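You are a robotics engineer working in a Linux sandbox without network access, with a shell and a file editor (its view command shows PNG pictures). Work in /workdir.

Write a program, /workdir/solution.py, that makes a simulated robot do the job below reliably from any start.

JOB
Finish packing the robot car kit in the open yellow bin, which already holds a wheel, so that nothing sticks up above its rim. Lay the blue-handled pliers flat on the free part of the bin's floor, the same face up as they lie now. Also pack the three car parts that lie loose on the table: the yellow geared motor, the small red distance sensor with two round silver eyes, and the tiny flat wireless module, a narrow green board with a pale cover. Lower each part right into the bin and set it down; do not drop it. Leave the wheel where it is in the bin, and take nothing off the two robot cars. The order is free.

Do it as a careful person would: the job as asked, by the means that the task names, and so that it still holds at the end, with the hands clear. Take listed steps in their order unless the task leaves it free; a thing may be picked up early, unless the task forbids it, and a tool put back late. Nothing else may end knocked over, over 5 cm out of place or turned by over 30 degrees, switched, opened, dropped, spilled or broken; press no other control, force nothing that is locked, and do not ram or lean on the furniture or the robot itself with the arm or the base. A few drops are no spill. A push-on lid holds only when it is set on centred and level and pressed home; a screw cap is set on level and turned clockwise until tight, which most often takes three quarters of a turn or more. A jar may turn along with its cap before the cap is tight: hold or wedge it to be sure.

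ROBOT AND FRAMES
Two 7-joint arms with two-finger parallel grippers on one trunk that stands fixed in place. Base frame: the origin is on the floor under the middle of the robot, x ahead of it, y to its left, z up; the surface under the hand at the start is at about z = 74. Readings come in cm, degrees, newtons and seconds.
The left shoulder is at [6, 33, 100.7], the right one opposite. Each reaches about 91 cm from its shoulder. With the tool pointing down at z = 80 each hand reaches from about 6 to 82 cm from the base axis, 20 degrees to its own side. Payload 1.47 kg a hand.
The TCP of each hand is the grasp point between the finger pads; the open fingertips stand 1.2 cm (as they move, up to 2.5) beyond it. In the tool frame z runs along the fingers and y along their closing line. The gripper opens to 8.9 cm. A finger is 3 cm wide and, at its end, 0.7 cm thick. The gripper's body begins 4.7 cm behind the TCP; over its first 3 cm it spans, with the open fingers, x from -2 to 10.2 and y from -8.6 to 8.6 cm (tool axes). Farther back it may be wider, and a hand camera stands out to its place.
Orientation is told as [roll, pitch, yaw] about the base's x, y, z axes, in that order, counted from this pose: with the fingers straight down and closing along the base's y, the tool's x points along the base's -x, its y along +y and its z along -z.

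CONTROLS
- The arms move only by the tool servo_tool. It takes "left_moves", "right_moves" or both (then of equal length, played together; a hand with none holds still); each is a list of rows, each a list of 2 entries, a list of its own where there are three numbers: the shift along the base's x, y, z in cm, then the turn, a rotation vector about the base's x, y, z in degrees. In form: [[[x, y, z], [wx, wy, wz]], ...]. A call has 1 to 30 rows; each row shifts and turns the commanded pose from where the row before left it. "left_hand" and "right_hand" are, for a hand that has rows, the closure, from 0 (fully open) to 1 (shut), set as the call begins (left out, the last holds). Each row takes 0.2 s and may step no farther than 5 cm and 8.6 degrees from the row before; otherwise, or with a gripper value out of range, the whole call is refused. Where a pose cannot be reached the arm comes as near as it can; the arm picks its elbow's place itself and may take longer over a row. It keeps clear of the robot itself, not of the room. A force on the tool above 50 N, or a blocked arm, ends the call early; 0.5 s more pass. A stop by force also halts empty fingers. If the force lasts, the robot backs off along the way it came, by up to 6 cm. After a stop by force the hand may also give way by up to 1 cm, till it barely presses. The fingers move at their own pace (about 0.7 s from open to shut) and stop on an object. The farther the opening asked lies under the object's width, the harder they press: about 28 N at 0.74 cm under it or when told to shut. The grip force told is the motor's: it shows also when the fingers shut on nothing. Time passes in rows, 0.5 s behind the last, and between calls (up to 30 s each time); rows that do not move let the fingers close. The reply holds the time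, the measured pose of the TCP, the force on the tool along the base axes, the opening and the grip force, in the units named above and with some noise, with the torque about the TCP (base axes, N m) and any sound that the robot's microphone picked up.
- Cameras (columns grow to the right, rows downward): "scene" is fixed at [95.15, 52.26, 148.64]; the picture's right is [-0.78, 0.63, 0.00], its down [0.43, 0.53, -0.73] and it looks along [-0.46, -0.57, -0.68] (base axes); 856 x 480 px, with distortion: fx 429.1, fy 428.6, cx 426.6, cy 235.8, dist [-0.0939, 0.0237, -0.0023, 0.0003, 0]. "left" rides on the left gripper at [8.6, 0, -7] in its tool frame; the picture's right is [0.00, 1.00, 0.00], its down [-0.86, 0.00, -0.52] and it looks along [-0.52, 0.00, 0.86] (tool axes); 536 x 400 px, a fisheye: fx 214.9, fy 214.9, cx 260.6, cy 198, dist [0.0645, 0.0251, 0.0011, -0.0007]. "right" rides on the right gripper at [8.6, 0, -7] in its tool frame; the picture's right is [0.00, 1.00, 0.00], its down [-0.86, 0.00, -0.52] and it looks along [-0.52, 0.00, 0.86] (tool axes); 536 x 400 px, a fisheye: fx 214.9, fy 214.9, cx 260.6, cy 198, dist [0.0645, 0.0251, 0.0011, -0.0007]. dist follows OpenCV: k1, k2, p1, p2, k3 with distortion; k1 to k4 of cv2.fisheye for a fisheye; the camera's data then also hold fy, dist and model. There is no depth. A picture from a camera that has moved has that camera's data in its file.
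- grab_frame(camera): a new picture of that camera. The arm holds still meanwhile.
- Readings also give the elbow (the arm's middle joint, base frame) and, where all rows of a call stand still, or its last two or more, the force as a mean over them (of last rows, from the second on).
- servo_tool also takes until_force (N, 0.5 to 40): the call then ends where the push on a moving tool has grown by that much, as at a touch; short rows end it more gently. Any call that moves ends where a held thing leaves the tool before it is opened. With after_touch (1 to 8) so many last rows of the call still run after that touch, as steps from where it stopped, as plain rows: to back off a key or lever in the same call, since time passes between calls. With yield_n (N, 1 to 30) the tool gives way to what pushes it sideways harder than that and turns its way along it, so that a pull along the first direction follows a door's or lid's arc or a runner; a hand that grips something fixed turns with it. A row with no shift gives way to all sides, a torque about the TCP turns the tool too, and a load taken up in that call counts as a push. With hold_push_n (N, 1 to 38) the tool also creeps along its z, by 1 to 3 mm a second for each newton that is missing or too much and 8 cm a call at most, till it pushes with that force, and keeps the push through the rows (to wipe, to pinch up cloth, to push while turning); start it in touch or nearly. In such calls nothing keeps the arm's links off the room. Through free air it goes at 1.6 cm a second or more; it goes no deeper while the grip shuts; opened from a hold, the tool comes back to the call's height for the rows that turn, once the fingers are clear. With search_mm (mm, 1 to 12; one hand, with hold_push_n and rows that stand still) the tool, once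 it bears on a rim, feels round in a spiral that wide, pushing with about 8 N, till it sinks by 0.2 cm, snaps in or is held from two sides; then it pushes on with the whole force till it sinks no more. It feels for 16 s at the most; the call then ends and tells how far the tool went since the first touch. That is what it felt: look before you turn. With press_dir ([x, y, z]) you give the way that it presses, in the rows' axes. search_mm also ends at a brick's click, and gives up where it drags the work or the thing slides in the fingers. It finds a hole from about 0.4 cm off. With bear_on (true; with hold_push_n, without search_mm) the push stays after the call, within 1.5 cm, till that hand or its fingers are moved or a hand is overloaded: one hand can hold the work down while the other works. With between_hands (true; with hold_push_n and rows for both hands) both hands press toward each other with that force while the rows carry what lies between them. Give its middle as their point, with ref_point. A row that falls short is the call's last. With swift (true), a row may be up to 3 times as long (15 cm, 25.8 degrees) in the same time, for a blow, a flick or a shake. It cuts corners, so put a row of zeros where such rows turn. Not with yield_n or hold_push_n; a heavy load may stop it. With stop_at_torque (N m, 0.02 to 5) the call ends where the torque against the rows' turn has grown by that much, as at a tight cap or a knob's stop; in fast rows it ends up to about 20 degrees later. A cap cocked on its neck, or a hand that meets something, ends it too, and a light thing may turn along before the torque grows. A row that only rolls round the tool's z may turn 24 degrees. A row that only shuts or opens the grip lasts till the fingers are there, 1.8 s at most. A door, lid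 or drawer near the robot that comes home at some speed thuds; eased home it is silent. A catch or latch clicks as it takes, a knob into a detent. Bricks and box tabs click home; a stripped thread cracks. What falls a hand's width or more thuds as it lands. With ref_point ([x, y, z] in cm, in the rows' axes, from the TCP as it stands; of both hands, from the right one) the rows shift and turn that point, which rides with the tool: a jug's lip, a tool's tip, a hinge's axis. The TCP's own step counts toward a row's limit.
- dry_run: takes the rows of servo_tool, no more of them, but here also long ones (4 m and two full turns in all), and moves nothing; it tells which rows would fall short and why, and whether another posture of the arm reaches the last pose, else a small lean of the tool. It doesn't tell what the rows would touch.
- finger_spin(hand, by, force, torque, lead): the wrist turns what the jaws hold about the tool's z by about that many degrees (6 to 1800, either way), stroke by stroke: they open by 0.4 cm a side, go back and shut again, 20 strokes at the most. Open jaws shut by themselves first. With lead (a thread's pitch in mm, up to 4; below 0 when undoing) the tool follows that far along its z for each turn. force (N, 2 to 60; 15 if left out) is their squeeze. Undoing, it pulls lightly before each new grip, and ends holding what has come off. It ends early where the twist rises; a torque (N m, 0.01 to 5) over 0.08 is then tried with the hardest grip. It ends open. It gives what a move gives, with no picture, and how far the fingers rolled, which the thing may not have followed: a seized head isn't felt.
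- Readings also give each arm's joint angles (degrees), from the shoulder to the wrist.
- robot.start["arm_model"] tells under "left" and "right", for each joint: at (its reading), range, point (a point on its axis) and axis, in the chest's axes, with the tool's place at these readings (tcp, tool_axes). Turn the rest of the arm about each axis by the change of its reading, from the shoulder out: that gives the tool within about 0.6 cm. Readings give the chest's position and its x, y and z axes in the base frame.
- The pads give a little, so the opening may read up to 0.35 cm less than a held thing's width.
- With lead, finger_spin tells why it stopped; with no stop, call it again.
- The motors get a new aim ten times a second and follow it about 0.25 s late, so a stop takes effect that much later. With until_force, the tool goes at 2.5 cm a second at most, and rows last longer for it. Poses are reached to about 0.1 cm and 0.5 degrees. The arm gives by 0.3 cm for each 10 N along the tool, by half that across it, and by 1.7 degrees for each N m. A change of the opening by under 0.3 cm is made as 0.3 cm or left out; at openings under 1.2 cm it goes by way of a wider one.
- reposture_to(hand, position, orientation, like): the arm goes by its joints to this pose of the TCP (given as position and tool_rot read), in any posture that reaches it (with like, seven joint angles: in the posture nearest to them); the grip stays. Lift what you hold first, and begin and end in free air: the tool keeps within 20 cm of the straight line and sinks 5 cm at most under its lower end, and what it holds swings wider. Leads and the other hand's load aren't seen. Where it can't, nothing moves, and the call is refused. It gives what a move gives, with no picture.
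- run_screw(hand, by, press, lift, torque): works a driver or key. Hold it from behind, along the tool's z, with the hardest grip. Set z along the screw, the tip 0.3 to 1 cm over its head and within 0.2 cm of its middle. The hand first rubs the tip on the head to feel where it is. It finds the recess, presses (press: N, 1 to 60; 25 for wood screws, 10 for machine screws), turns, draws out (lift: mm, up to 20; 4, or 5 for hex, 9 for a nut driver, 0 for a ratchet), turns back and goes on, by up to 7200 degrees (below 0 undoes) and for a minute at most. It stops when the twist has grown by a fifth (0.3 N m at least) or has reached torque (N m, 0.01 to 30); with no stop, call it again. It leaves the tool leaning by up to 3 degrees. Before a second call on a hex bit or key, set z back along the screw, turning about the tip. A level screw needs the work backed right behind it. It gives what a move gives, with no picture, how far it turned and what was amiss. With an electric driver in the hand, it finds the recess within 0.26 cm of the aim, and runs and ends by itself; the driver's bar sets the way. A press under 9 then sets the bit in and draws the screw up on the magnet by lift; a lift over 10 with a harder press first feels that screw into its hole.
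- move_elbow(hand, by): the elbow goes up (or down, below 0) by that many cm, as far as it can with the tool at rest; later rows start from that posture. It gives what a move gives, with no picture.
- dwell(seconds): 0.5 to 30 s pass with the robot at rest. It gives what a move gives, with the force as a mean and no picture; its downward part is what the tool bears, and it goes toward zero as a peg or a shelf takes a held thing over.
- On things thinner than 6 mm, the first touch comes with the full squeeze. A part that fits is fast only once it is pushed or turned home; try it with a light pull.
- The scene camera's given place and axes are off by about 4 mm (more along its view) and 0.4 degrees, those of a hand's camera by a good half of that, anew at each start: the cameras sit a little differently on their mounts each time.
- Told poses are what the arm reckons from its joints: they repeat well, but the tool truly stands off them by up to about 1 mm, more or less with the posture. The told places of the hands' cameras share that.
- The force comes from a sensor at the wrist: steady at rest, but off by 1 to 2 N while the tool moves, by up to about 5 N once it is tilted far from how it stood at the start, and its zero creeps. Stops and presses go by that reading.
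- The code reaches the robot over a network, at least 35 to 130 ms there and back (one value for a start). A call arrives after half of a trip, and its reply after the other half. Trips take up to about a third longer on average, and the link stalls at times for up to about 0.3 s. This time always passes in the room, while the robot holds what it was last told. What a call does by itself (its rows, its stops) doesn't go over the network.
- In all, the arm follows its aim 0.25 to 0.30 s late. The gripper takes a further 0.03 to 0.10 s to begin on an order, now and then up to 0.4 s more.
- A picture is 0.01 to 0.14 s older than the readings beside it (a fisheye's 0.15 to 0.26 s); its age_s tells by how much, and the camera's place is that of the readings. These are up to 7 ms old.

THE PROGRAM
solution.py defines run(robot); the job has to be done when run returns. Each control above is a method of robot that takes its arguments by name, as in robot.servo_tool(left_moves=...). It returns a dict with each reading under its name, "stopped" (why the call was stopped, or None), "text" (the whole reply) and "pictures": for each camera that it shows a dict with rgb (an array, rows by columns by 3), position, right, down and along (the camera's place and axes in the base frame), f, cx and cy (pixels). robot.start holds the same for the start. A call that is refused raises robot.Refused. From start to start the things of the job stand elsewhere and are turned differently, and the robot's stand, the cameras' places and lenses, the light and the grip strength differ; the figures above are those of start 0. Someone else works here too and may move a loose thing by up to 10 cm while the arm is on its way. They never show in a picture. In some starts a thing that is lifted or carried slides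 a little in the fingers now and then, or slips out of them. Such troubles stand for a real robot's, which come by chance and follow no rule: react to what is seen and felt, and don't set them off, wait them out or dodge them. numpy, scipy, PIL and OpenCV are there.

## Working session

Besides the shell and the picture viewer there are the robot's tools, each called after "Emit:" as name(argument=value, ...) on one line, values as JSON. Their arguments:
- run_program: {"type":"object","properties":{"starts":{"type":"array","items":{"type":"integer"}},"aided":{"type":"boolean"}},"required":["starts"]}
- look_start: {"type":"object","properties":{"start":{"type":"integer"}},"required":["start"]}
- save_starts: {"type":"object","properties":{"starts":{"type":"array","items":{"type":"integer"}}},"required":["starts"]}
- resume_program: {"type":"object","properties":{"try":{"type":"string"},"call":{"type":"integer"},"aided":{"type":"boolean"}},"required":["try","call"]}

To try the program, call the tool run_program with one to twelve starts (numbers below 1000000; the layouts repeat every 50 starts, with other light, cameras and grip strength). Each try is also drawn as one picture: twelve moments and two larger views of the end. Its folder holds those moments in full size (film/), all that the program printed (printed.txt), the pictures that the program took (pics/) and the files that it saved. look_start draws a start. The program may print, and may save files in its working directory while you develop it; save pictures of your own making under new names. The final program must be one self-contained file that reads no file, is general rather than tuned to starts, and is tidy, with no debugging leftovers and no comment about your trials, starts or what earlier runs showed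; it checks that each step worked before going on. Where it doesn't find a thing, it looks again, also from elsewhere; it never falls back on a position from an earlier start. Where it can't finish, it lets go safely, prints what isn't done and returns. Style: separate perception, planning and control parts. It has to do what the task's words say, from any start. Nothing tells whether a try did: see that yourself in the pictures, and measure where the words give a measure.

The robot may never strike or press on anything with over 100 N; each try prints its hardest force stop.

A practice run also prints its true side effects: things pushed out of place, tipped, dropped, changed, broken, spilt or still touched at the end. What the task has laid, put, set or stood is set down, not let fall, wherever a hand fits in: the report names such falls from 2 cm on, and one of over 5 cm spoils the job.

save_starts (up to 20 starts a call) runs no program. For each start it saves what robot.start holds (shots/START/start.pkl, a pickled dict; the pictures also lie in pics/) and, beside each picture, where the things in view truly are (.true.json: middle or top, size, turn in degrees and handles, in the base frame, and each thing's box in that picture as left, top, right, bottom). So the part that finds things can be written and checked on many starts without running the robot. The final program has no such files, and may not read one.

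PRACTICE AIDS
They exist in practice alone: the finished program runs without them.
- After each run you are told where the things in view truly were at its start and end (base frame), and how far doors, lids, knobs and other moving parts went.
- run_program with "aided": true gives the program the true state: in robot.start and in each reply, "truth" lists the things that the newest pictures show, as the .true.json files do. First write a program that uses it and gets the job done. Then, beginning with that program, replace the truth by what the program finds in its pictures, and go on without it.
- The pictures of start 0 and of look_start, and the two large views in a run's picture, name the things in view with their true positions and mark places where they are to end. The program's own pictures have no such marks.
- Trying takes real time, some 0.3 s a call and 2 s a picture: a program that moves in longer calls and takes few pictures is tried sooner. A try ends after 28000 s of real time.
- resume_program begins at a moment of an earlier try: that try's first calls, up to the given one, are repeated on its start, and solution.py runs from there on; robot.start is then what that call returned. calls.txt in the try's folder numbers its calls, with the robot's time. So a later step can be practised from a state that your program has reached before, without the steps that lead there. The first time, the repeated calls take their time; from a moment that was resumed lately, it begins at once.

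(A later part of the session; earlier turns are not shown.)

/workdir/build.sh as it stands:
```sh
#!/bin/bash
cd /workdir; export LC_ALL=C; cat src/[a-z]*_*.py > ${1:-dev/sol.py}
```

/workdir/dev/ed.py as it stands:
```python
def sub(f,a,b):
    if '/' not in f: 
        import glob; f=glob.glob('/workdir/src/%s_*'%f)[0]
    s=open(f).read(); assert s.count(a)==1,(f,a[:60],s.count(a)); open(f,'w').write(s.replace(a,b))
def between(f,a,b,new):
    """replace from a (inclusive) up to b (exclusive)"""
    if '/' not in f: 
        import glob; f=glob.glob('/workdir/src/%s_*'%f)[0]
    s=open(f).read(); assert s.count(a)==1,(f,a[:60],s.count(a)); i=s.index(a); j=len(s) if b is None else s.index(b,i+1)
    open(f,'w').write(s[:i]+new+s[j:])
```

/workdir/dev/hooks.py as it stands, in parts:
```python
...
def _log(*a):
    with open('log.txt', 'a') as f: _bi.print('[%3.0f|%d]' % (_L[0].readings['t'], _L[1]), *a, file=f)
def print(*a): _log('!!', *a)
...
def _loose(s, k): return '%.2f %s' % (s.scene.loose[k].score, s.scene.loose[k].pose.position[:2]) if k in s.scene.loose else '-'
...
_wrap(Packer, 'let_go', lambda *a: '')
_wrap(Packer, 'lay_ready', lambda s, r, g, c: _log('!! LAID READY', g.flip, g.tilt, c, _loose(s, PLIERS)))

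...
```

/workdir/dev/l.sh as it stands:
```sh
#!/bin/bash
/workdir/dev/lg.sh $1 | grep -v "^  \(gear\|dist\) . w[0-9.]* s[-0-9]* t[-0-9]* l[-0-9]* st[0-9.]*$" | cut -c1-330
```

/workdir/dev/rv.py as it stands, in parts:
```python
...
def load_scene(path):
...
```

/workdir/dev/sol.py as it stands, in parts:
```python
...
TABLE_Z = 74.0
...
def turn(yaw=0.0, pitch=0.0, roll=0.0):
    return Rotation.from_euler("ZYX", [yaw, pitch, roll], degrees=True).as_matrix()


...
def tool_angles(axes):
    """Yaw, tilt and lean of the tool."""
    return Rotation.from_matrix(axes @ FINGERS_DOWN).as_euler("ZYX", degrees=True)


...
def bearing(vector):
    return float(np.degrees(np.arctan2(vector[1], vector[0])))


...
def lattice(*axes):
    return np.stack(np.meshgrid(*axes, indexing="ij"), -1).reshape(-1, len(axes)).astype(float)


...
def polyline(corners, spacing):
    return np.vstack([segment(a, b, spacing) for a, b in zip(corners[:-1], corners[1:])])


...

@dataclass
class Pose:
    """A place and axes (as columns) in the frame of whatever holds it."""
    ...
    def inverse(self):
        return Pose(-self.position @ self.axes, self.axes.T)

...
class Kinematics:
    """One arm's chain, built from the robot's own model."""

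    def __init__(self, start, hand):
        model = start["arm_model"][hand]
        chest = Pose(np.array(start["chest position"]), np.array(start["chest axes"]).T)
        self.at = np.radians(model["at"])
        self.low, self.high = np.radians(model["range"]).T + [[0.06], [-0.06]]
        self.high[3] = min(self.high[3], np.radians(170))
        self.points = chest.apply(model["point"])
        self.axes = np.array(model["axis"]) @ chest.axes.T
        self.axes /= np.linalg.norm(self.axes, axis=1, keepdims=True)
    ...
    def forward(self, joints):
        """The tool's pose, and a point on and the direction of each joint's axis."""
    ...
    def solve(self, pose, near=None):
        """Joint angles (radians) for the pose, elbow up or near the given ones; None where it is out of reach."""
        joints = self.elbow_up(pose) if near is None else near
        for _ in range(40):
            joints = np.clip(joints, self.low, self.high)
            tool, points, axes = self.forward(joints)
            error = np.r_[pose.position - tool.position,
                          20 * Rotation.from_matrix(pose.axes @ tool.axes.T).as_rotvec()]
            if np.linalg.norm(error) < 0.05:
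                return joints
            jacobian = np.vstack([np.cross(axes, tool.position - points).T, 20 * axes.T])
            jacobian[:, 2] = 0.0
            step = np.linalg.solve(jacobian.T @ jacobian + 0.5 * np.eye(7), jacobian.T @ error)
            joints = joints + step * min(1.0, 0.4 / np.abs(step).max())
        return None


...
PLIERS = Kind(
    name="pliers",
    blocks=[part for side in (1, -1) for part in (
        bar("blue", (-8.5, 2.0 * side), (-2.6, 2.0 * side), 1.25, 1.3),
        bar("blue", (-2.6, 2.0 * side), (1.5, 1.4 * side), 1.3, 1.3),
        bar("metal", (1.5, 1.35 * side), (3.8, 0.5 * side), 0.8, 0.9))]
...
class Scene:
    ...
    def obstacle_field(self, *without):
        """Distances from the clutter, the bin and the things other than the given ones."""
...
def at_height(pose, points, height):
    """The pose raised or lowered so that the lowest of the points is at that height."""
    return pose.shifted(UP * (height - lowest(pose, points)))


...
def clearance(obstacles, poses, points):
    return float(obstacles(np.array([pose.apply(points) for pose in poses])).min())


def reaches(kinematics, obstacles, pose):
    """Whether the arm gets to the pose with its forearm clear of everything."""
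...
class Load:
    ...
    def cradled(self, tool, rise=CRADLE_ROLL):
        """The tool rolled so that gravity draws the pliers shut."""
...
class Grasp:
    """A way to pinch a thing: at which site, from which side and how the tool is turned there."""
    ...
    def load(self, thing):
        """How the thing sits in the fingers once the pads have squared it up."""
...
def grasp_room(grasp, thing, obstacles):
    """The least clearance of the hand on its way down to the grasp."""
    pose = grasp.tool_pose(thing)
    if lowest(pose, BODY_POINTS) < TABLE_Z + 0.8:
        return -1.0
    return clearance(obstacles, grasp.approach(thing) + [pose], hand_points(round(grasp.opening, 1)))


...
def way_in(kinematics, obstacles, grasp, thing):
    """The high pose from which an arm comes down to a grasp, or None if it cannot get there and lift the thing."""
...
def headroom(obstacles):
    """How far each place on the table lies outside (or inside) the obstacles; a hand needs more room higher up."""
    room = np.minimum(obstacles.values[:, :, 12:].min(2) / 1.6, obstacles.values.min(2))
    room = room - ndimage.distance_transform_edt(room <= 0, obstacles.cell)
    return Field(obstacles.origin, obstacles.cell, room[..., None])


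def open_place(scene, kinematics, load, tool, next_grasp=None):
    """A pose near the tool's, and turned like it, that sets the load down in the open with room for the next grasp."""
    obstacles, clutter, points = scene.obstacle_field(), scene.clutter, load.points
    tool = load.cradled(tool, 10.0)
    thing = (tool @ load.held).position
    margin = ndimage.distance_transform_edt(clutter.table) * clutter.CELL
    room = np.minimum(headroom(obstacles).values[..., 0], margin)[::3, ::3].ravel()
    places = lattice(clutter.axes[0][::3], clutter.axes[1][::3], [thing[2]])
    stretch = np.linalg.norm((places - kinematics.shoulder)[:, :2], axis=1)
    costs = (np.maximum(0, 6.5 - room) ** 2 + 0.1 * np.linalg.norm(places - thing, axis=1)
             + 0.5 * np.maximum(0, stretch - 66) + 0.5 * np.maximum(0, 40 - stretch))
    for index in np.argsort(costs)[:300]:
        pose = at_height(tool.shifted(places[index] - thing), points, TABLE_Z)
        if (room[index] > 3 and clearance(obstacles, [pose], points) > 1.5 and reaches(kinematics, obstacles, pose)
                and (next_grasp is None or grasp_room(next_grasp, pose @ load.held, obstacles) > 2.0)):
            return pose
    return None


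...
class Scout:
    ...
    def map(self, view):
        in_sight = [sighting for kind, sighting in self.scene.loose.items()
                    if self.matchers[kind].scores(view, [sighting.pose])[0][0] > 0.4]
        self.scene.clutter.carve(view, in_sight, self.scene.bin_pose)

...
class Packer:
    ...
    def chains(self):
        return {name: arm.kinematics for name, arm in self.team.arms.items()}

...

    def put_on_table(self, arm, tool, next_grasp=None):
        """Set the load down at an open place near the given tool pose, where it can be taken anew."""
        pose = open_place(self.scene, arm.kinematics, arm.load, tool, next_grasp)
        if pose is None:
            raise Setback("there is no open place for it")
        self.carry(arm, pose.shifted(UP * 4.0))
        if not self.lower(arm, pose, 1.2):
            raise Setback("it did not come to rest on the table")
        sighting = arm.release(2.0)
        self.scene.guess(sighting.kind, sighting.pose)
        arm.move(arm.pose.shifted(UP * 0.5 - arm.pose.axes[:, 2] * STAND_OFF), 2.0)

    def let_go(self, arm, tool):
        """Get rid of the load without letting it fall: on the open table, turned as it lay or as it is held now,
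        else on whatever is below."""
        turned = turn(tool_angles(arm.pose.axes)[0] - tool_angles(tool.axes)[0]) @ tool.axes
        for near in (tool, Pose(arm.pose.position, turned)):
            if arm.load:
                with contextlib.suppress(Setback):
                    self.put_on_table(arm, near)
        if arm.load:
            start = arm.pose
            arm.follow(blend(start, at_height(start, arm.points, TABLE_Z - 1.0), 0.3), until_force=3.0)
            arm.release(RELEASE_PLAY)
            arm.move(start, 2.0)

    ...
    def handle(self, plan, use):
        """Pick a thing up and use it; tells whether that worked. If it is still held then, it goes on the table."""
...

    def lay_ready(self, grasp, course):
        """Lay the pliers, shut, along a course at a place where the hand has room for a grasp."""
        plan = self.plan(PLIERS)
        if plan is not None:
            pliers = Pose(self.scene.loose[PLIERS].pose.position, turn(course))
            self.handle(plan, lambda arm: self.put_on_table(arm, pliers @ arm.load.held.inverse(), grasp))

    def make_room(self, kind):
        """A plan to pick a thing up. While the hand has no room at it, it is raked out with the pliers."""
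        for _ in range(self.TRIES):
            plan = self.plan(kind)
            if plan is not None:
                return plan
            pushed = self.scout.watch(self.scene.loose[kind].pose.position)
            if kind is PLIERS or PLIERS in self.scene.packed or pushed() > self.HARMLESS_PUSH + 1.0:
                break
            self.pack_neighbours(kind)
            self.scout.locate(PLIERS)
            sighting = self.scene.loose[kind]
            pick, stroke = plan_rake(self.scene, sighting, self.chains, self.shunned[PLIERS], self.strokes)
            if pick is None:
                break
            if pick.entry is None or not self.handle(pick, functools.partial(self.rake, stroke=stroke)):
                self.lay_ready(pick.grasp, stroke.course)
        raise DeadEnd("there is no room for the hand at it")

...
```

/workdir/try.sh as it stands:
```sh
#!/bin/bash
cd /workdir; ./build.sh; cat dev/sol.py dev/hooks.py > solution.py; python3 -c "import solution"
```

```bash
cd /workdir && sed -n '400,410p' runs/056_start337/calls.txt | cut -c1-300; cd dev; cat > t_c.py <<'E'
from rv import *
for n in (402,403):
    d=pickle.load(gzip.open('/workdir/runs/056_start337/scene%d.gz'%n,'rb'))
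    print(d['readings']['text'][:900])
    sc,K,tools,joints,loads=load_scene('056_start337/scene%d.gz'%n)
    print(tools['right'].position, tool_angles(tools['right'].axes), np.degrees(joints['right']))
E
python3 t_c.py
```

```text
400 647.0 s dwell
401 647.2 s grab_frame
402 650.8 s servo_tool
403 652.6 s servo_tool
404 659.5 s servo_tool
405 660.7 s servo_tool
406 662.1 s dwell
407 663.4 s servo_tool
408 665.0 s servo_tool
409 667.0 s servo_tool
410 668.6 s servo_tool
t: 650.8
left_position: [27.98, 45.02, 110.0]
left_tool_rot: [0.0, 0.1, 119.9]
left_force: [0.3, 0.4, 0.1]
left_ft_torque: [-0.06, 0.04, -0.02]
left_grip_width: 8.84
left_grip_force: 0.1
left_joint angles: [-28.3, -43.7, -0.3, 131.3, -0.1, 92.4, -88.6]
left_elbow: [-8.5, 25.2, 125.51]
right_position: [38.47, 17.07, 86.72]
right_tool_rot: [-32.9, 48.2, 130.1]
right_force: [0.7, -0.2, -2.6]
right_ft_torque: [0.01, 0.09, -0.03]
right_grip_width: 1.36
right_grip_force: 28.0
right_joint angles: [74.0, 30.4, -0.5, 105.0, -68.7, 61.5, 153.6]
right_elbow: [11.4, -14.41, 123.3]
right hand out of reach, approached as far as the arm can: row 11 (row 11: the arm would meet the other arm; short by 0.4 cm and 0.0 degrees)
right joints allow a turn about the tool's z of: [20.0, -330.0]
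chest position: [0.01, 0.01, 100.71]
chest axes: [[1.0, 0.0, -0.0001], [0.0, 1.0, -0.0001], [0.0001, 0.0001, 1.0]]
[38.47 17.07 86.72] [130.1  48.2 -32.9] [ 74.   30.4  -0.5 105.  -68.7  61.5 153.6]
t: 652.6
left_position: [27.97, 45.01, 110.01]
left_tool_rot: [-0.1, 0.1, 119.9]
left_force: [0.1, 0.4, 0.1]
left_ft_torque: [-0.06, 0.02, -0.01]
left_grip_width: 8.84
left_grip_force: 0.0
left_joint angles: [-28.3, -43.8, -0.3, 131.3, -0.1, 92.4, -88.6]
left_elbow: [-8.5, 25.2, 125.51]
right_position: [38.44, 17.19, 86.78]
right_tool_rot: [-32.9, 48.1, 130.1]
right_force: [0.0, 0.1, -2.6]
right_ft_torque: [0.0, 0.04, -0.01]
right_grip_width: 1.36
right_grip_force: 28.2
right_joint angles: [74.0, 30.5, -0.5, 104.8, -68.7, 61.5, 153.4]
right_elbow: [11.4, -14.41, 123.3]
right hand out of reach, approached as far as the arm can: row 1 (row 1: the arm would meet the other arm; short by 2.3 cm and 4.0 degrees)
right joints allow a turn about the tool's z of: [20.0, -330.0]
chest position: [0.0, -0.0, 100.71]
chest axes: [[1.0, 0.0, 0.0], [0.0, 1.0, 0.0], [0.0, 0.0, 1.0]]
[38.44 17.19 86.78] [130.1  48.1 -32.9] [ 74.   30.5  -0.5 104.8 -68.7  61.5 153.4]
```

```bash
cd /workdir/dev; cat > t_c.py <<'E'
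from rv import *
sc,K,tools,joints,loads=load_scene('056_start337/scene402.gz')
for h in K:
    t,p,a=K[h].forward(joints[h]); print(h,p[3:],t.position)
a=polyline(np.vstack([K['right'].forward(joints['right'])[1][3:],tools['right'].position]),1.0)
b=polyline(np.vstack([K['left'].forward(joints['left'])[1][3:],tools['left'].position]),1.0)
print(np.linalg.norm(a[:,None]-b,axis=-1).min())
E
python3 t_c.py
```

```text
left [[ -8.49  25.23 125.52]
 [ 21.27  41.44 134.69]
 [ 21.27  41.44 134.69]
 [ 27.95  45.06 125.  ]] [ 27.97  45.03 110.02]
right [[ 11.38 -14.41 123.32]
 [ 19.83  13.93 104.38]
 [ 19.83  13.93 104.38]
 [ 26.13  19.03  95.1 ]] [38.39 17.09 86.71]
30.020947302624833
```

View /workdir/runs/056_start337/film.png

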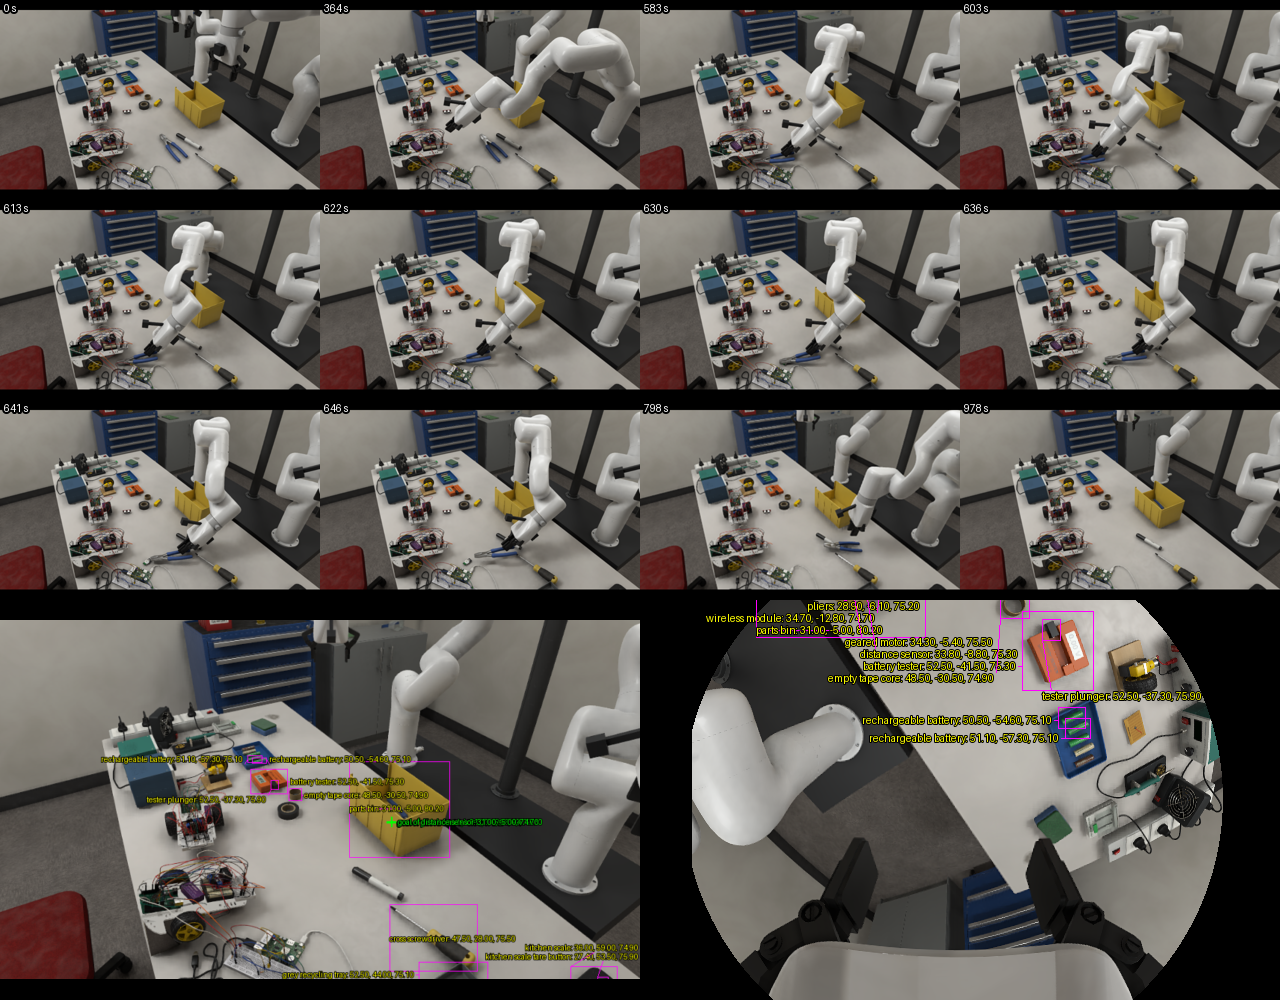

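```bash
cd /workdir/dev && python3 - <<'E'
from ed import *
sub('b','''    """One arm's chain, built from the robot's own model."""
''','''    """One arm's chain, built from the robot's own model."""
    SHOULDER_ROOM = 26.0
''')
sub('b','''        """Joint angles (radians) for the pose, elbow up or near the given ones; None where it is out of reach."""
''','''        """Joint angles (radians) for the pose, elbow up or near the given ones.

        None where the pose is out of reach or takes the wrist too near the other shoulder.
        """
''')
sub('b','''            if np.linalg.norm(error) < 0.05:
                return joints
''','''            if np.linalg.norm(error) < 0.05:
                apart = np.linalg.norm(points - self.shoulder * [1, -1, 1], axis=1).min()
                return joints if apart > self.SHOULDER_ROOM else None
''')
between('g','def open_place(','@dataclass\nclass Stroke','''def open_place(scene, kinematics, load, tools, suits=None):
    """A pose near one of the tool's, and turned like it, that sets the load down in the open; or None.

    The tool's poses are in order of preference. `suits` may tell whether a pose of the thing will do.
    """
    obstacles, clutter, points = scene.obstacle_field(), scene.clutter, load.points
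    margin = ndimage.distance_transform_edt(clutter.table) * clutter.CELL
    room = np.minimum(headroom(obstacles).values[..., 0], margin)[::3, ::3].ravel()
    places, room = lattice(clutter.axes[0][::3], clutter.axes[1][::3], [0.0])[room > 3], room[room > 3]
    stretch = np.linalg.norm((places - kinematics.shoulder)[:, :2], axis=1)
    costs = np.maximum(0, 6.5 - room) ** 2 + 0.5 * np.maximum(0, stretch - 66) + 0.5 * np.maximum(0, 40 - stretch)
    options = []
    for rank, tool in enumerate(load.cradled(tool, 10.0) for tool in tools):
        shifts = places - (tool @ load.held).position * [1, 1, 0]
        poses = map(at_height(tool, points, TABLE_Z).shifted, shifts)
        options += zip(costs + 0.1 * np.linalg.norm(shifts, axis=1) + rank, poses)
    for _, pose in sorted(options, key=lambda item: item[0]):
        if (clearance(obstacles, [pose], points) > 1.5 and reaches(kinematics, obstacles, pose)
                and (suits is None or suits(pose @ load.held))):
            return pose
    return None


''')
E
cd .. && ./build.sh && cd dev && cat > t_c.py <<'E'
from rv import *
for f in ('056_start237/scene292.gz','056_start237/scene348.gz','056_start137/scene233.gz'):
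  sc,K,tools,joints,loads=load_scene(f)
  (h,ld),=loads.items(); ob=sc.obstacle_field()
  for hand in K:
    for side,course,tilt in ((1,-20,55),(-1,-25,55),(-1,-25,61)):
      site=[s for s in PLIERS.sites if s.point[0]<-5 and s.point[1]*side>0][0]
      g=Grasp(PLIERS,site,1,0,tilt,0,0.55)
      def suits(thing): return grasp_room(g,thing,ob)>1.5 and way_in(K[hand],ob,g,thing) is not None
      t=time.time()
      T=[Pose(np.array([56,9,74.7]),turn(course+d))@ld.held.inverse() for d in (0,25,-25,50,-50)]
      p=open_place(sc,K[h],ld,T,suits)
      print(f,h,hand,side,tilt,None if p is None else ((p@ld.held).position,round(bearing((p@ld.held).axes[:,0]))),'%.1fs'%(time.time()-t))
E
python3 t_c.py
```

```text
056_start237/scene292.gz right left 1 55 (array([61.25,  2.25, 75.39]), -45) 1.0s
056_start237/scene292.gz right left -1 55 (array([67.25, -9.75, 75.39]), -25) 1.2s
056_start237/scene292.gz right left -1 61 (array([64.25, -9.75, 75.39]), -50) 1.6s
056_start237/scene292.gz right right 1 55 (array([61.25,  2.25, 75.39]), -45) 0.9s
056_start237/scene292.gz right right -1 55 (array([67.25, -9.75, 75.39]), -25) 1.0s
056_start237/scene292.gz right right -1 61 (array([64.25, -9.75, 75.39]), -50) 1.5s
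056_start237/scene348.gz right left 1 55 (array([61.25,  2.25, 75.39]), -45) 0.9s
056_start237/scene348.gz right left -1 55 (array([62.75, -8.25, 75.39]), -50) 1.3s
056_start237/scene348.gz right left -1 61 (array([64.25, -9.75, 75.39]), -50) 1.3s
056_start237/scene348.gz right right 1 55 (array([61.25,  2.25, 75.39]), -45) 0.9s
056_start237/scene348.gz right right -1 55 (array([62.75, -8.25, 75.39]), -50) 1.3s
056_start237/scene348.gz right right -1 61 (array([64.25, -9.75, 75.39]), -50) 1.4s
056_start137/scene233.gz right left 1 55 (array([61.25,  0.75, 75.3 ]), -45) 0.9s
056_start137/scene233.gz right left -1 55 (array([64.25, -8.25, 75.3 ]), -50) 1.4s
056_start137/scene233.gz right left -1 61 (array([ 64.25, -11.25,  75.3 ]), -50) 1.6s
056_start137/scene233.gz right right 1 55 (array([61.25,  0.75, 75.3 ]), -45) 1.0s
056_start137/scene233.gz right right -1 55 (array([64.25, -8.25, 75.3 ]), -50) 1.4s
056_start137/scene233.gz right right -1 61 (array([ 64.25, -11.25,  75.3 ]), -50) 1.6s
```

```bash
cd /workdir/dev && python3 - <<'E'
from ed import *
sub('h','''    def put_on_table(self, arm, tool, next_grasp=None):
        """Set the load down at an open place near the given tool pose, where it can be taken anew."""
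        pose = open_place(self.scene, arm.kinematics, arm.load, tool, next_grasp)
''','''    def put_on_table(self, arm, tools, suits=None):
        """Set the load down at an open place near one of the given tool poses, where it can be taken anew."""
        pose = open_place(self.scene, arm.kinematics, arm.load, tools, suits)
''')
sub('h','''                    self.put_on_table(arm, near)
''','''                    self.put_on_table(arm, [near])
''')
between('h','    def lay_ready(','    def make_room(','''    def lay_ready(self, pick, course):
        """Lay the pliers, shut, about along a course at a place where a pick has room and is within reach."""
        def suits(pliers):
            return (grasp_room(pick.grasp, pliers, obstacles) > 1.5
                    and way_in(self.chains[pick.hand], obstacles, pick.grasp, pliers) is not None)

        def lay(arm):
            poses = [Pose(place, turn(course + swing)) for swing in (0, 25, -25, 50, -50)]
            self.put_on_table(arm, [pose @ arm.load.held.inverse() for pose in poses], suits)

        plan = self.plan(PLIERS)
        if plan is not None:
            place, obstacles = self.scene.loose[PLIERS].pose.position, self.scene.obstacle_field(PLIERS)
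            self.handle(plan, lay)

''')
sub('h','self.lay_ready(pick.grasp, stroke.course)','self.lay_ready(pick, stroke.course)')
sub('/workdir/dev/hooks.py',"_log('!! LAID READY', g.flip, g.tilt, c, _loose(s, PLIERS))","_log('!! LAID READY', g.hand, g.grasp.site.point[1], g.grasp.tilt, c, _loose(s, PLIERS))")
E
cd .. && ./try.sh
```

```text
(no output)
```

Emit:
run_program(starts=[137,237,287,337], aided=true)

```text
start 137: the program ran to its end; ended at 889 s after 508 calls; force stops 0; side effects: none; picture: runs/057_start137/film.png
truly, at the start (base frame, cm): pliers middle [55.9, 9.6, 74.8], turned -85.0 degrees; parts bin top [31.0, -5.0, 74.4], turned 0.0 degrees; wireless module middle [84.8, 4.0, 74.3], turned 28.0 degrees; parts bin middle [31.0, -5.0, 80.2], turned 0.0 degrees; geared motor middle [45.8, -22.5, 75.1], turned -58.0 degrees; distance sensor middle [64.9, -23.4, 74.9], turned 157.0 degrees; spare wheel middle [34.4, 0.5, 75.6], turned -90.0 degrees; marker pen middle [48.0, 11.0, 74.9], turned -70.0 degrees; cross screwdriver middle [47.5, 28.0, 75.5], turned -78.0 degrees; empty tape core middle [48.5, -30.5, 74.9], turned -90.0 degrees; insulating tape middle [54.0, -24.0, 74.9], turned -90.0 degrees; tester plunger middle [52.5, -37.3, 75.9], slid to -0.0 (shut 0.0, open 0.8)
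truly, at the end (base frame, cm): pliers middle [27.4, -6.8, 75.2], turned -86.0 degrees; parts bin top [31.0, -5.0, 74.4], turned 0.0 degrees; wireless module middle [34.2, -13.0, 74.7], turned 72.0 degrees; parts bin middle [31.0, -5.0, 80.2], turned 0.0 degrees; geared motor middle [34.4, -5.9, 75.5], turned 139.0 degrees; distance sensor middle [32.4, -13.6, 75.5], turned 61.0 degrees; kitchen scale tare button middle [27.4, 53.5, 75.9], slid to -0.0 (shut 0.0, open 0.2); kitchen scale middle [36.0, 59.0, 74.9], turned -90.0 degrees; rechargeable battery middle [50.5, -54.6, 75.1], turned 0.0 degrees; tester plunger middle [52.5, -37.3, 75.9], slid to -0.0 (shut 0.0, open 0.8); cross screwdriver middle [47.5, 28.0, 75.5], turned -78.0 degrees; alkaline battery middle [53.0, 45.5, 75.1], turned -12.0 degrees; battery tester middle [52.5, -41.5, 75.3], turned -90.0 degrees; empty tape core middle [48.5, -30.5, 74.9], turned -90.0 degrees; grey recycling tray middle [52.5, 44.0, 75.1], turned -90.0 degrees; rechargeable battery middle [51.1, -57.3, 75.1], turned 0.0 degrees
truly, parts that move: tester plunger slides from 0 (shut) to 8 (open) mm: -0 at the start, -0 to -0 on the way, -0 at the end; kitchen scale tare button slides from 0 (shut) to 2 (open) mm: -0 at the start, -0 to -0 on the way, -0 at the end; test wheel turns from 0 (shut) to 360 (open) degrees: -0 at the start, -0 to -0 on the way, -0 at the end; upload button slides from 0 (shut) to 1 (open) mm: -0 at the start, -0 to -0 on the way, -0 at the end; drive wheel turns from 0 (shut) to 360 (open) degrees: -0 at the start, -0 to -0 on the way, -0 at the end; caster wheel turns from 0 (shut) to 360 (open) degrees: 12.8 at the start, 3.8 to 52.8 on the way, 52.6 at the end

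start 237: the program ran to its end; ended at 834 s after 488 calls; force stops 0; side effects: none; picture: runs/057_start237/film.png
truly, at the start (base frame, cm): pliers middle [55.9, 9.6, 74.8], turned -85.0 degrees; parts bin top [31.0, -5.0, 74.4], turned 0.0 degrees; wireless module middle [84.8, 4.0, 74.3], turned 28.0 degrees; parts bin middle [31.0, -5.0, 80.2], turned 0.0 degrees; geared motor middle [45.8, -22.5, 75.1], turned -58.0 degrees; distance sensor middle [64.9, -23.4, 74.9], turned 157.0 degrees; spare wheel middle [34.4, 0.5, 75.6], turned -90.0 degrees; empty tape core middle [48.5, -30.5, 74.9], turned -90.0 degrees; marker pen middle [48.0, 11.0, 74.9], turned -70.0 degrees; insulating tape middle [54.0, -24.0, 74.9], turned -90.0 degrees
truly, at the end (base frame, cm): pliers middle [27.4, -6.5, 75.2], turned -86.0 degrees; parts bin top [31.0, -5.0, 74.4], turned 0.0 degrees; wireless module middle [34.4, -12.8, 74.7], turned -156.0 degrees; parts bin middle [31.0, -5.0, 80.2], turned 0.0 degrees; geared motor middle [34.1, -6.0, 75.5], turned -139.0 degrees; distance sensor middle [33.1, -10.4, 75.3], turned 56.0 degrees; rechargeable battery middle [50.5, -54.6, 75.1], turned 0.0 degrees; tester plunger middle [52.5, -37.3, 75.9], slid to -0.0 (shut 0.0, open 0.8); cross screwdriver middle [47.5, 28.0, 75.5], turned -78.0 degrees; alkaline battery middle [53.0, 45.5, 75.1], turned -12.0 degrees; battery tester middle [52.5, -41.5, 75.3], turned -90.0 degrees; grey recycling tray middle [52.5, 44.0, 75.1], turned -90.0 degrees; empty tape core middle [48.5, -30.5, 74.9], turned -90.0 degrees; rechargeable battery middle [51.1, -57.3, 75.1], turned 0.0 degrees; rechargeable battery middle [50.5, -60.0, 75.1], turned 0.0 degrees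; blue battery tray middle [50.5, -60.0, 75.1], turned -90.0 degrees
truly, parts that move: tester plunger slides from 0 (shut) to 8 (open) mm: -0 at the start, -0 to -0 on the way, -0 at the end; kitchen scale tare button slides from 0 (shut) to 2 (open) mm: -0 at the start, -0 to -0 on the way, -0 at the end; test wheel turns from 0 (shut) to 360 (open) degrees: -0 at the start, -0 to -0 on the way, -0 at the end; upload button slides from 0 (shut) to 1 (open) mm: -0 at the start, -0 to -0 on the way, -0 at the end; caster fork turns from 0 (shut) to 360 (open) degrees: -0.3 at the start, -0.5 to -0.3 on the way, -0.5 at the end; caster wheel turns from 0 (shut) to 360 (open) degrees: 2.8 at the start, 2.7 to 2.8 on the way, 2.7 at the end; drive wheel turns from 0 (shut) to 360 (open) degrees: -0 at the start, -0 to -0 on the way, -0 at the end

start 287: the program ran to its end; ended at 1030 s after 570 calls; force stops 0; side effects: none; picture: runs/057_start287/film.png
truly, at the start (base frame, cm): pliers middle [55.9, 9.6, 74.8], turned -85.0 degrees; parts bin top [31.0, -5.0, 74.4], turned 0.0 degrees; wireless module middle [84.8, 4.0, 74.3], turned 28.0 degrees; parts bin middle [31.0, -5.0, 80.2], turned 0.0 degrees; geared motor middle [45.8, -22.5, 75.1], turned -58.0 degrees; distance sensor middle [64.9, -23.4, 74.9], turned 157.0 degrees; empty tape core middle [48.5, -30.5, 74.9], turned -90.0 degrees; spare wheel middle [34.4, 0.5, 75.6], turned -90.0 degrees; tester plunger middle [52.5, -37.3, 75.9], slid to -0.0 (shut 0.0, open 0.8); marker pen middle [48.0, 11.0, 74.9], turned -70.0 degrees; insulating tape middle [54.0, -24.0, 74.9], turned -90.0 degrees; battery tester middle [52.5, -41.5, 75.3], turned -90.0 degrees; cross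 screwdriver middle [47.5, 28.0, 75.5], turned -78.0 degrees
truly, at the end (base frame, cm): pliers middle [27.4, -6.5, 75.2], turned -85.0 degrees; parts bin top [31.0, -5.0, 74.4], turned 0.0 degrees; wireless module middle [32.2, -13.2, 74.7], turned -105.0 degrees; parts bin middle [31.0, -5.0, 80.2], turned 0.0 degrees; geared motor middle [34.2, -6.0, 75.5], turned 90.0 degrees; distance sensor middle [32.7, -9.9, 75.3], turned -2.0 degrees; rechargeable battery middle [50.5, -54.6, 75.1], turned 0.0 degrees; tester plunger middle [52.5, -37.3, 75.9], slid to -0.0 (shut 0.0, open 0.8); cross screwdriver middle [47.5, 28.0, 75.5], turned -78.0 degrees; battery tester middle [52.5, -41.5, 75.3], turned -90.0 degrees; alkaline battery middle [53.0, 45.5, 75.1], turned -12.0 degrees; empty tape core middle [48.5, -30.5, 74.9], turned -90.0 degrees; grey recycling tray middle [52.5, 44.0, 75.1], turned -90.0 degrees; rechargeable battery middle [51.1, -57.3, 75.1], turned 0.0 degrees; rechargeable battery middle [50.5, -60.0, 75.1], turned 0.0 degrees; blue battery tray middle [50.5, -60.0, 75.1], turned -90.0 degrees
truly, parts that move: tester plunger slides from 0 (shut) to 8 (open) mm: -0 at the start, -0 to -0 on the way, -0 at the end; kitchen scale tare button slides from 0 (shut) to 2 (open) mm: -0 at the start, -0 to -0 on the way, -0 at the end; test wheel turns from 0 (shut) to 360 (open) degrees: -0 at the start, -0 to -0 on the way, -0 at the end; upload button slides from 0 (shut) to 1 (open) mm: -0 at the start, -0 to -0 on the way, -0 at the end; caster wheel turns from 0 (shut) to 360 (open) degrees: 2.8 at the start, -15.7 to 13.7 on the way, -7.6 at the end; drive wheel turns from 0 (shut) to 360 (open) degrees: -0 at the start, -0 to -0 on the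 way, -0 at the end; caster fork turns from 0 (shut) to 360 (open) degrees: -0.3 at the start, -0.3 to -0.3 on the way, -0.3 at the end

start 337: the program ran to its end; ended at 984 s after 540 calls; force stops 0; side effects: none; picture: runs/057_start337/film.png
truly, at the start (base frame, cm): pliers middle [55.9, 9.6, 74.8], turned -85.0 degrees; parts bin top [31.0, -5.0, 74.4], turned 0.0 degrees; wireless module middle [84.8, 4.0, 74.3], turned 28.0 degrees; parts bin middle [31.0, -5.0, 80.2], turned 0.0 degrees; geared motor middle [45.8, -22.5, 75.1], turned -58.0 degrees; distance sensor middle [64.9, -23.4, 74.9], turned 157.0 degrees; spare wheel middle [34.4, 0.5, 75.6], turned -90.0 degrees; marker pen middle [48.0, 11.0, 74.9], turned -70.0 degrees; cross screwdriver middle [47.5, 28.0, 75.5], turned -78.0 degrees; empty tape core middle [48.5, -30.5, 74.9], turned -90.0 degrees
truly, at the end (base frame, cm): pliers middle [28.9, -6.5, 75.2], turned 85.0 degrees; parts bin top [31.0, -5.0, 74.4], turned 0.0 degrees; wireless module middle [32.9, -13.0, 74.7], turned -106.0 degrees; parts bin middle [31.0, -5.0, 80.2], turned 0.0 degrees; geared motor middle [33.7, -5.7, 75.5], turned -138.0 degrees; distance sensor middle [33.4, -11.0, 75.5], turned -4.0 degrees; kitchen scale tare button middle [27.4, 53.5, 75.9], slid to -0.0 (shut 0.0, open 0.2); kitchen scale middle [36.0, 59.0, 74.9], turned -90.0 degrees; rechargeable battery middle [50.5, -54.6, 75.1], turned 0.0 degrees; tester plunger middle [52.5, -37.3, 75.9], slid to -0.0 (shut 0.0, open 0.8); cross screwdriver middle [47.5, 28.0, 75.5], turned -78.0 degrees; battery tester middle [52.5, -41.5, 75.3], turned -90.0 degrees; alkaline battery middle [53.0, 45.5, 75.1], turned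 -12.0 degrees; empty tape core middle [48.5, -30.5, 74.9], turned -90.0 degrees; grey recycling tray middle [52.5, 44.0, 75.1], turned -90.0 degrees; rechargeable battery middle [51.1, -57.3, 75.1], turned 0.0 degrees
truly, parts that move: tester plunger slides from 0 (shut) to 8 (open) mm: -0 at the start, -0 to -0 on the way, -0 at the end; kitchen scale tare button slides from 0 (shut) to 2 (open) mm: -0 at the start, -0 to -0 on the way, -0 at the end; test wheel turns from 0 (shut) to 360 (open) degrees: -0 at the start, -0 to -0 on the way, -0 at the end; caster fork turns from 0 (shut) to 360 (open) degrees: -0.3 at the start, -0.3 to 16.7 on the way, 16 at the end; upload button slides from 0 (shut) to 1 (open) mm: -0 at the start, -0 to -0 on the way, -0 at the end; caster wheel turns from 0 (shut) to 360 (open) degrees: 2.8 at the start, -13.7 to 2.9 on the way, -13.5 at the end; drive wheel turns from 0 (shut) to 360 (open) degrees: -0 at the start, -0 to -0 on the way, -0 at the end
```

```bash
cd /workdir && dev/l.sh 057; grep -h "confirm\|lower" runs/057_start137/log.txt | cut -c1-200
```

```text
== 057_start137 [889|508]
  dist r w1.6 s0 t-10 l0 st0.42 search #12-30 0.66 [85.14  3.65]
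  plie l w1.44 s0 t10 l0 st0.08 c#38:0.92 low0.01 !! LAID READY right -2.0 61 -25 0.00 [65.73  3.72] search #47-49 0.92 [65.93  3.6 ] c#50:0.93 !! RAKE r u-5 tilt 40 Pull [-25, 18, 13, 19, 6] from [85.1  3.7] to [68.8 11.3] !! car moved max 0.9 end 0.9 low0.03 search #53-55 0.82 [71.91 10.53]
  wire l w1.6 s0 t-10 l0 st2.31 c#62:0.77 low-0.19 ok:True search #65-67 0.92 [64.26 -8.28]
  plie l w1.44 s0 t10 l0 st0.08 c#68:0.93 low-0.11 ok:True
  gear r w1.83 s0 t20 l0 st0.80 c#71:0.87 low-0.03 ok:True
  dist r w1.6 s0 t-10 l0 st0.38 c#74:0.78 low-0.15 ok:True !! Everything is packed.
== 057_start237 [834|488]
  dist r w1.6 s0 t-10 l0 st0.47 search #12-30 0.69 [85.12  3.82]
  plie l w1.44 s0 t10 l0 st0.08 c#38:0.92 low-0.01 !! LAID READY left 2.0 55 -20 0.00 [61.23  3.77] search #48-50 0.91 [61.51  3.65] c#51:0.92 !! RAKE l u-5 tilt 40 Pull [-20, 18, 13, 16, 6] from [85.1  3.8] to [68.2 10. ] !! car moved max 0.0 end 0.0 HELD(#53 w 1.36 err [0.26 0.07 0.64] 3 tilt 8/15) low0.23 search #54-56 0.83 [
  wire l w1.6 s0 t10 l0 st0.08 c#57:0.87 low-0.15 ok:True search #60-62 0.86 [61.11  0.56]
  plie l w1.44 s0 t10 l0 st0.08 c#63:0.88 low-0.08 ok:True
  gear r w1.83 s0 t20 l0 st0.73 c#66:0.80 low0.20 ok:True
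  dist r w1.6 s0 t-10 l0 st0.37 c#69:0.80 low-0.07 ok:True !! Everything is packed.
== 057_start287 [1030|570]
  dist r w1.6 s0 t-10 l0 st0.41 search #12-39 0.66 [85.26  3.47]
  plie l w1.44 s0 t10 l0 st0.08 c#48:0.92 low-0.01 !! LAID READY right -2.0 61 -25 0.00 [64.23  3.78] search #57-59 0.92 [64.46  3.48] c#60:0.93 !! RAKE r u-5 tilt 46 Pull [-25, 18, 13, 15, 6] from [85.3  3.5] to [68.9 11.1] !! car moved max 0.5 end 0.4 low-0.05 search #63-65 0.80 [71.26 10.85]
  wire l w1.6 s0 t0 l0 st1.24 c#72:0.76 low-0.13 ok:True search #75-77 0.91 [65.82 -9.68]
  plie r w1.44 s0 t10 l0 st0.08 c#78:0.94 low-0.10 ok:True
  gear r w1.83 s0 t0 l0 st0.42 c#81:0.82 <the fingers closed to 0.0 cm in pinch @504> search #82-84 0.79 [ 46.33 -16.92]
  gear l w1.83 s0 t0 l0 st0.29 c#85:0.77 low-0.02 ok:True
  dist r w1.6 s0 t-10 l0 st0.22 c#88:0.81 low-0.20 ok:True !! Everything is packed.
== 057_start337 [984|540]
  dist r w1.6 s0 t-10 l0 st0.46 search #12-40 0.65 [85.17  4.04]
  plie l w1.44 s0 t10 l0 st0.08 c#49:0.92 low-0.11 !! LAID READY right -2.0 55 -25 0.00 [61.25 23.19] search #58-60 0.90 [61.73 23.23] c#61:0.88 !! RAKE r u-5 tilt 41 Pull [-25, 18, 13, 16, 6] from [85.2  4. ] to [68.9 11.6] !! car moved max 0.4 end 0.4 <reposture_to was refused: it found no way there; nothing mov in carry @408>
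  wire l w1.6 s0 t0 l0 st1.12 c#67:0.83 low-0.23 ok:True search #70-72 0.92 [67.8  -9.74]
  plie r w1.44 s0 t-10 l0 st0.08 c#73:0.91 low-0.10 ok:True
  gear r w1.83 s0 t20 l0 st0.69 c#76:0.80 low0.22 ok:True
  dist r w1.6 s0 t-10 l0 st0.31 c#79:0.78 low-0.30 ok:True !! Everything is packed.
[322|157] lower True early 0.01 at [35.01 12.01  2.96] [126.  11.  10.] F [ 0.  -0.1 -2.2] w 1.56
[560|365] lower True early 0.03 at [27.38  0.06  2.85] [118.  54. -16.] F [ 0.9 -0.4  0.2] w 1.36
[676|414] lower True early -0.19 at [ 2.25 -7.75  3.52] [ 60.  -5. -20.] F [0.4 0.  0. ] w 1.60
[688|421] confirm #64 True err [ 0.1  -0.24 -0.05] 0 tilt 0/0 at [ 3.35 -8.3   0.65] bin [30.97 -4.93] -0.2 true [31.0, -5.0] 0.0
[744|448] lower True early -0.11 at [-0.75  0.5   3.39] [90. 10. 10.] F [ 0.  -0.1 -1.2] w 1.60
[755|455] confirm #70 True err [ 0.11 -0.37  0.  ] -1 tilt 1/0 at [-2.68 -2.05  1.2 ] bin [30.97 -5.06] -0.1 true [31.0, -5.0] 0.0
[816|475] lower True early -0.03 at [ 2.5  -1.75  3.73] [-130.   25.    5.] F [ 0.5 -0.8  0.2] w 1.84
[826|482] confirm #73 True err [0.19 0.12 0.  ] 4 tilt 0/0 at [ 3.51 -0.97  1.5 ] bin [31.08 -4.8 ] -0.2 true [31.0, -5.0] 0.0
[876|500] lower True early -0.15 at [ 1.   -7.5   3.64] [-120.  -10.   20.] F [ 0.7 -1.1 -0.2] w 1.36
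[886|507] confirm #76 True err [ 0.04  0.23 -0.2 ] 5 tilt 4/17 at [ 1.38 -8.26  1.3 ] bin [31.09 -5.11] -0.1 true [31.0, -5.0] 0.0
```

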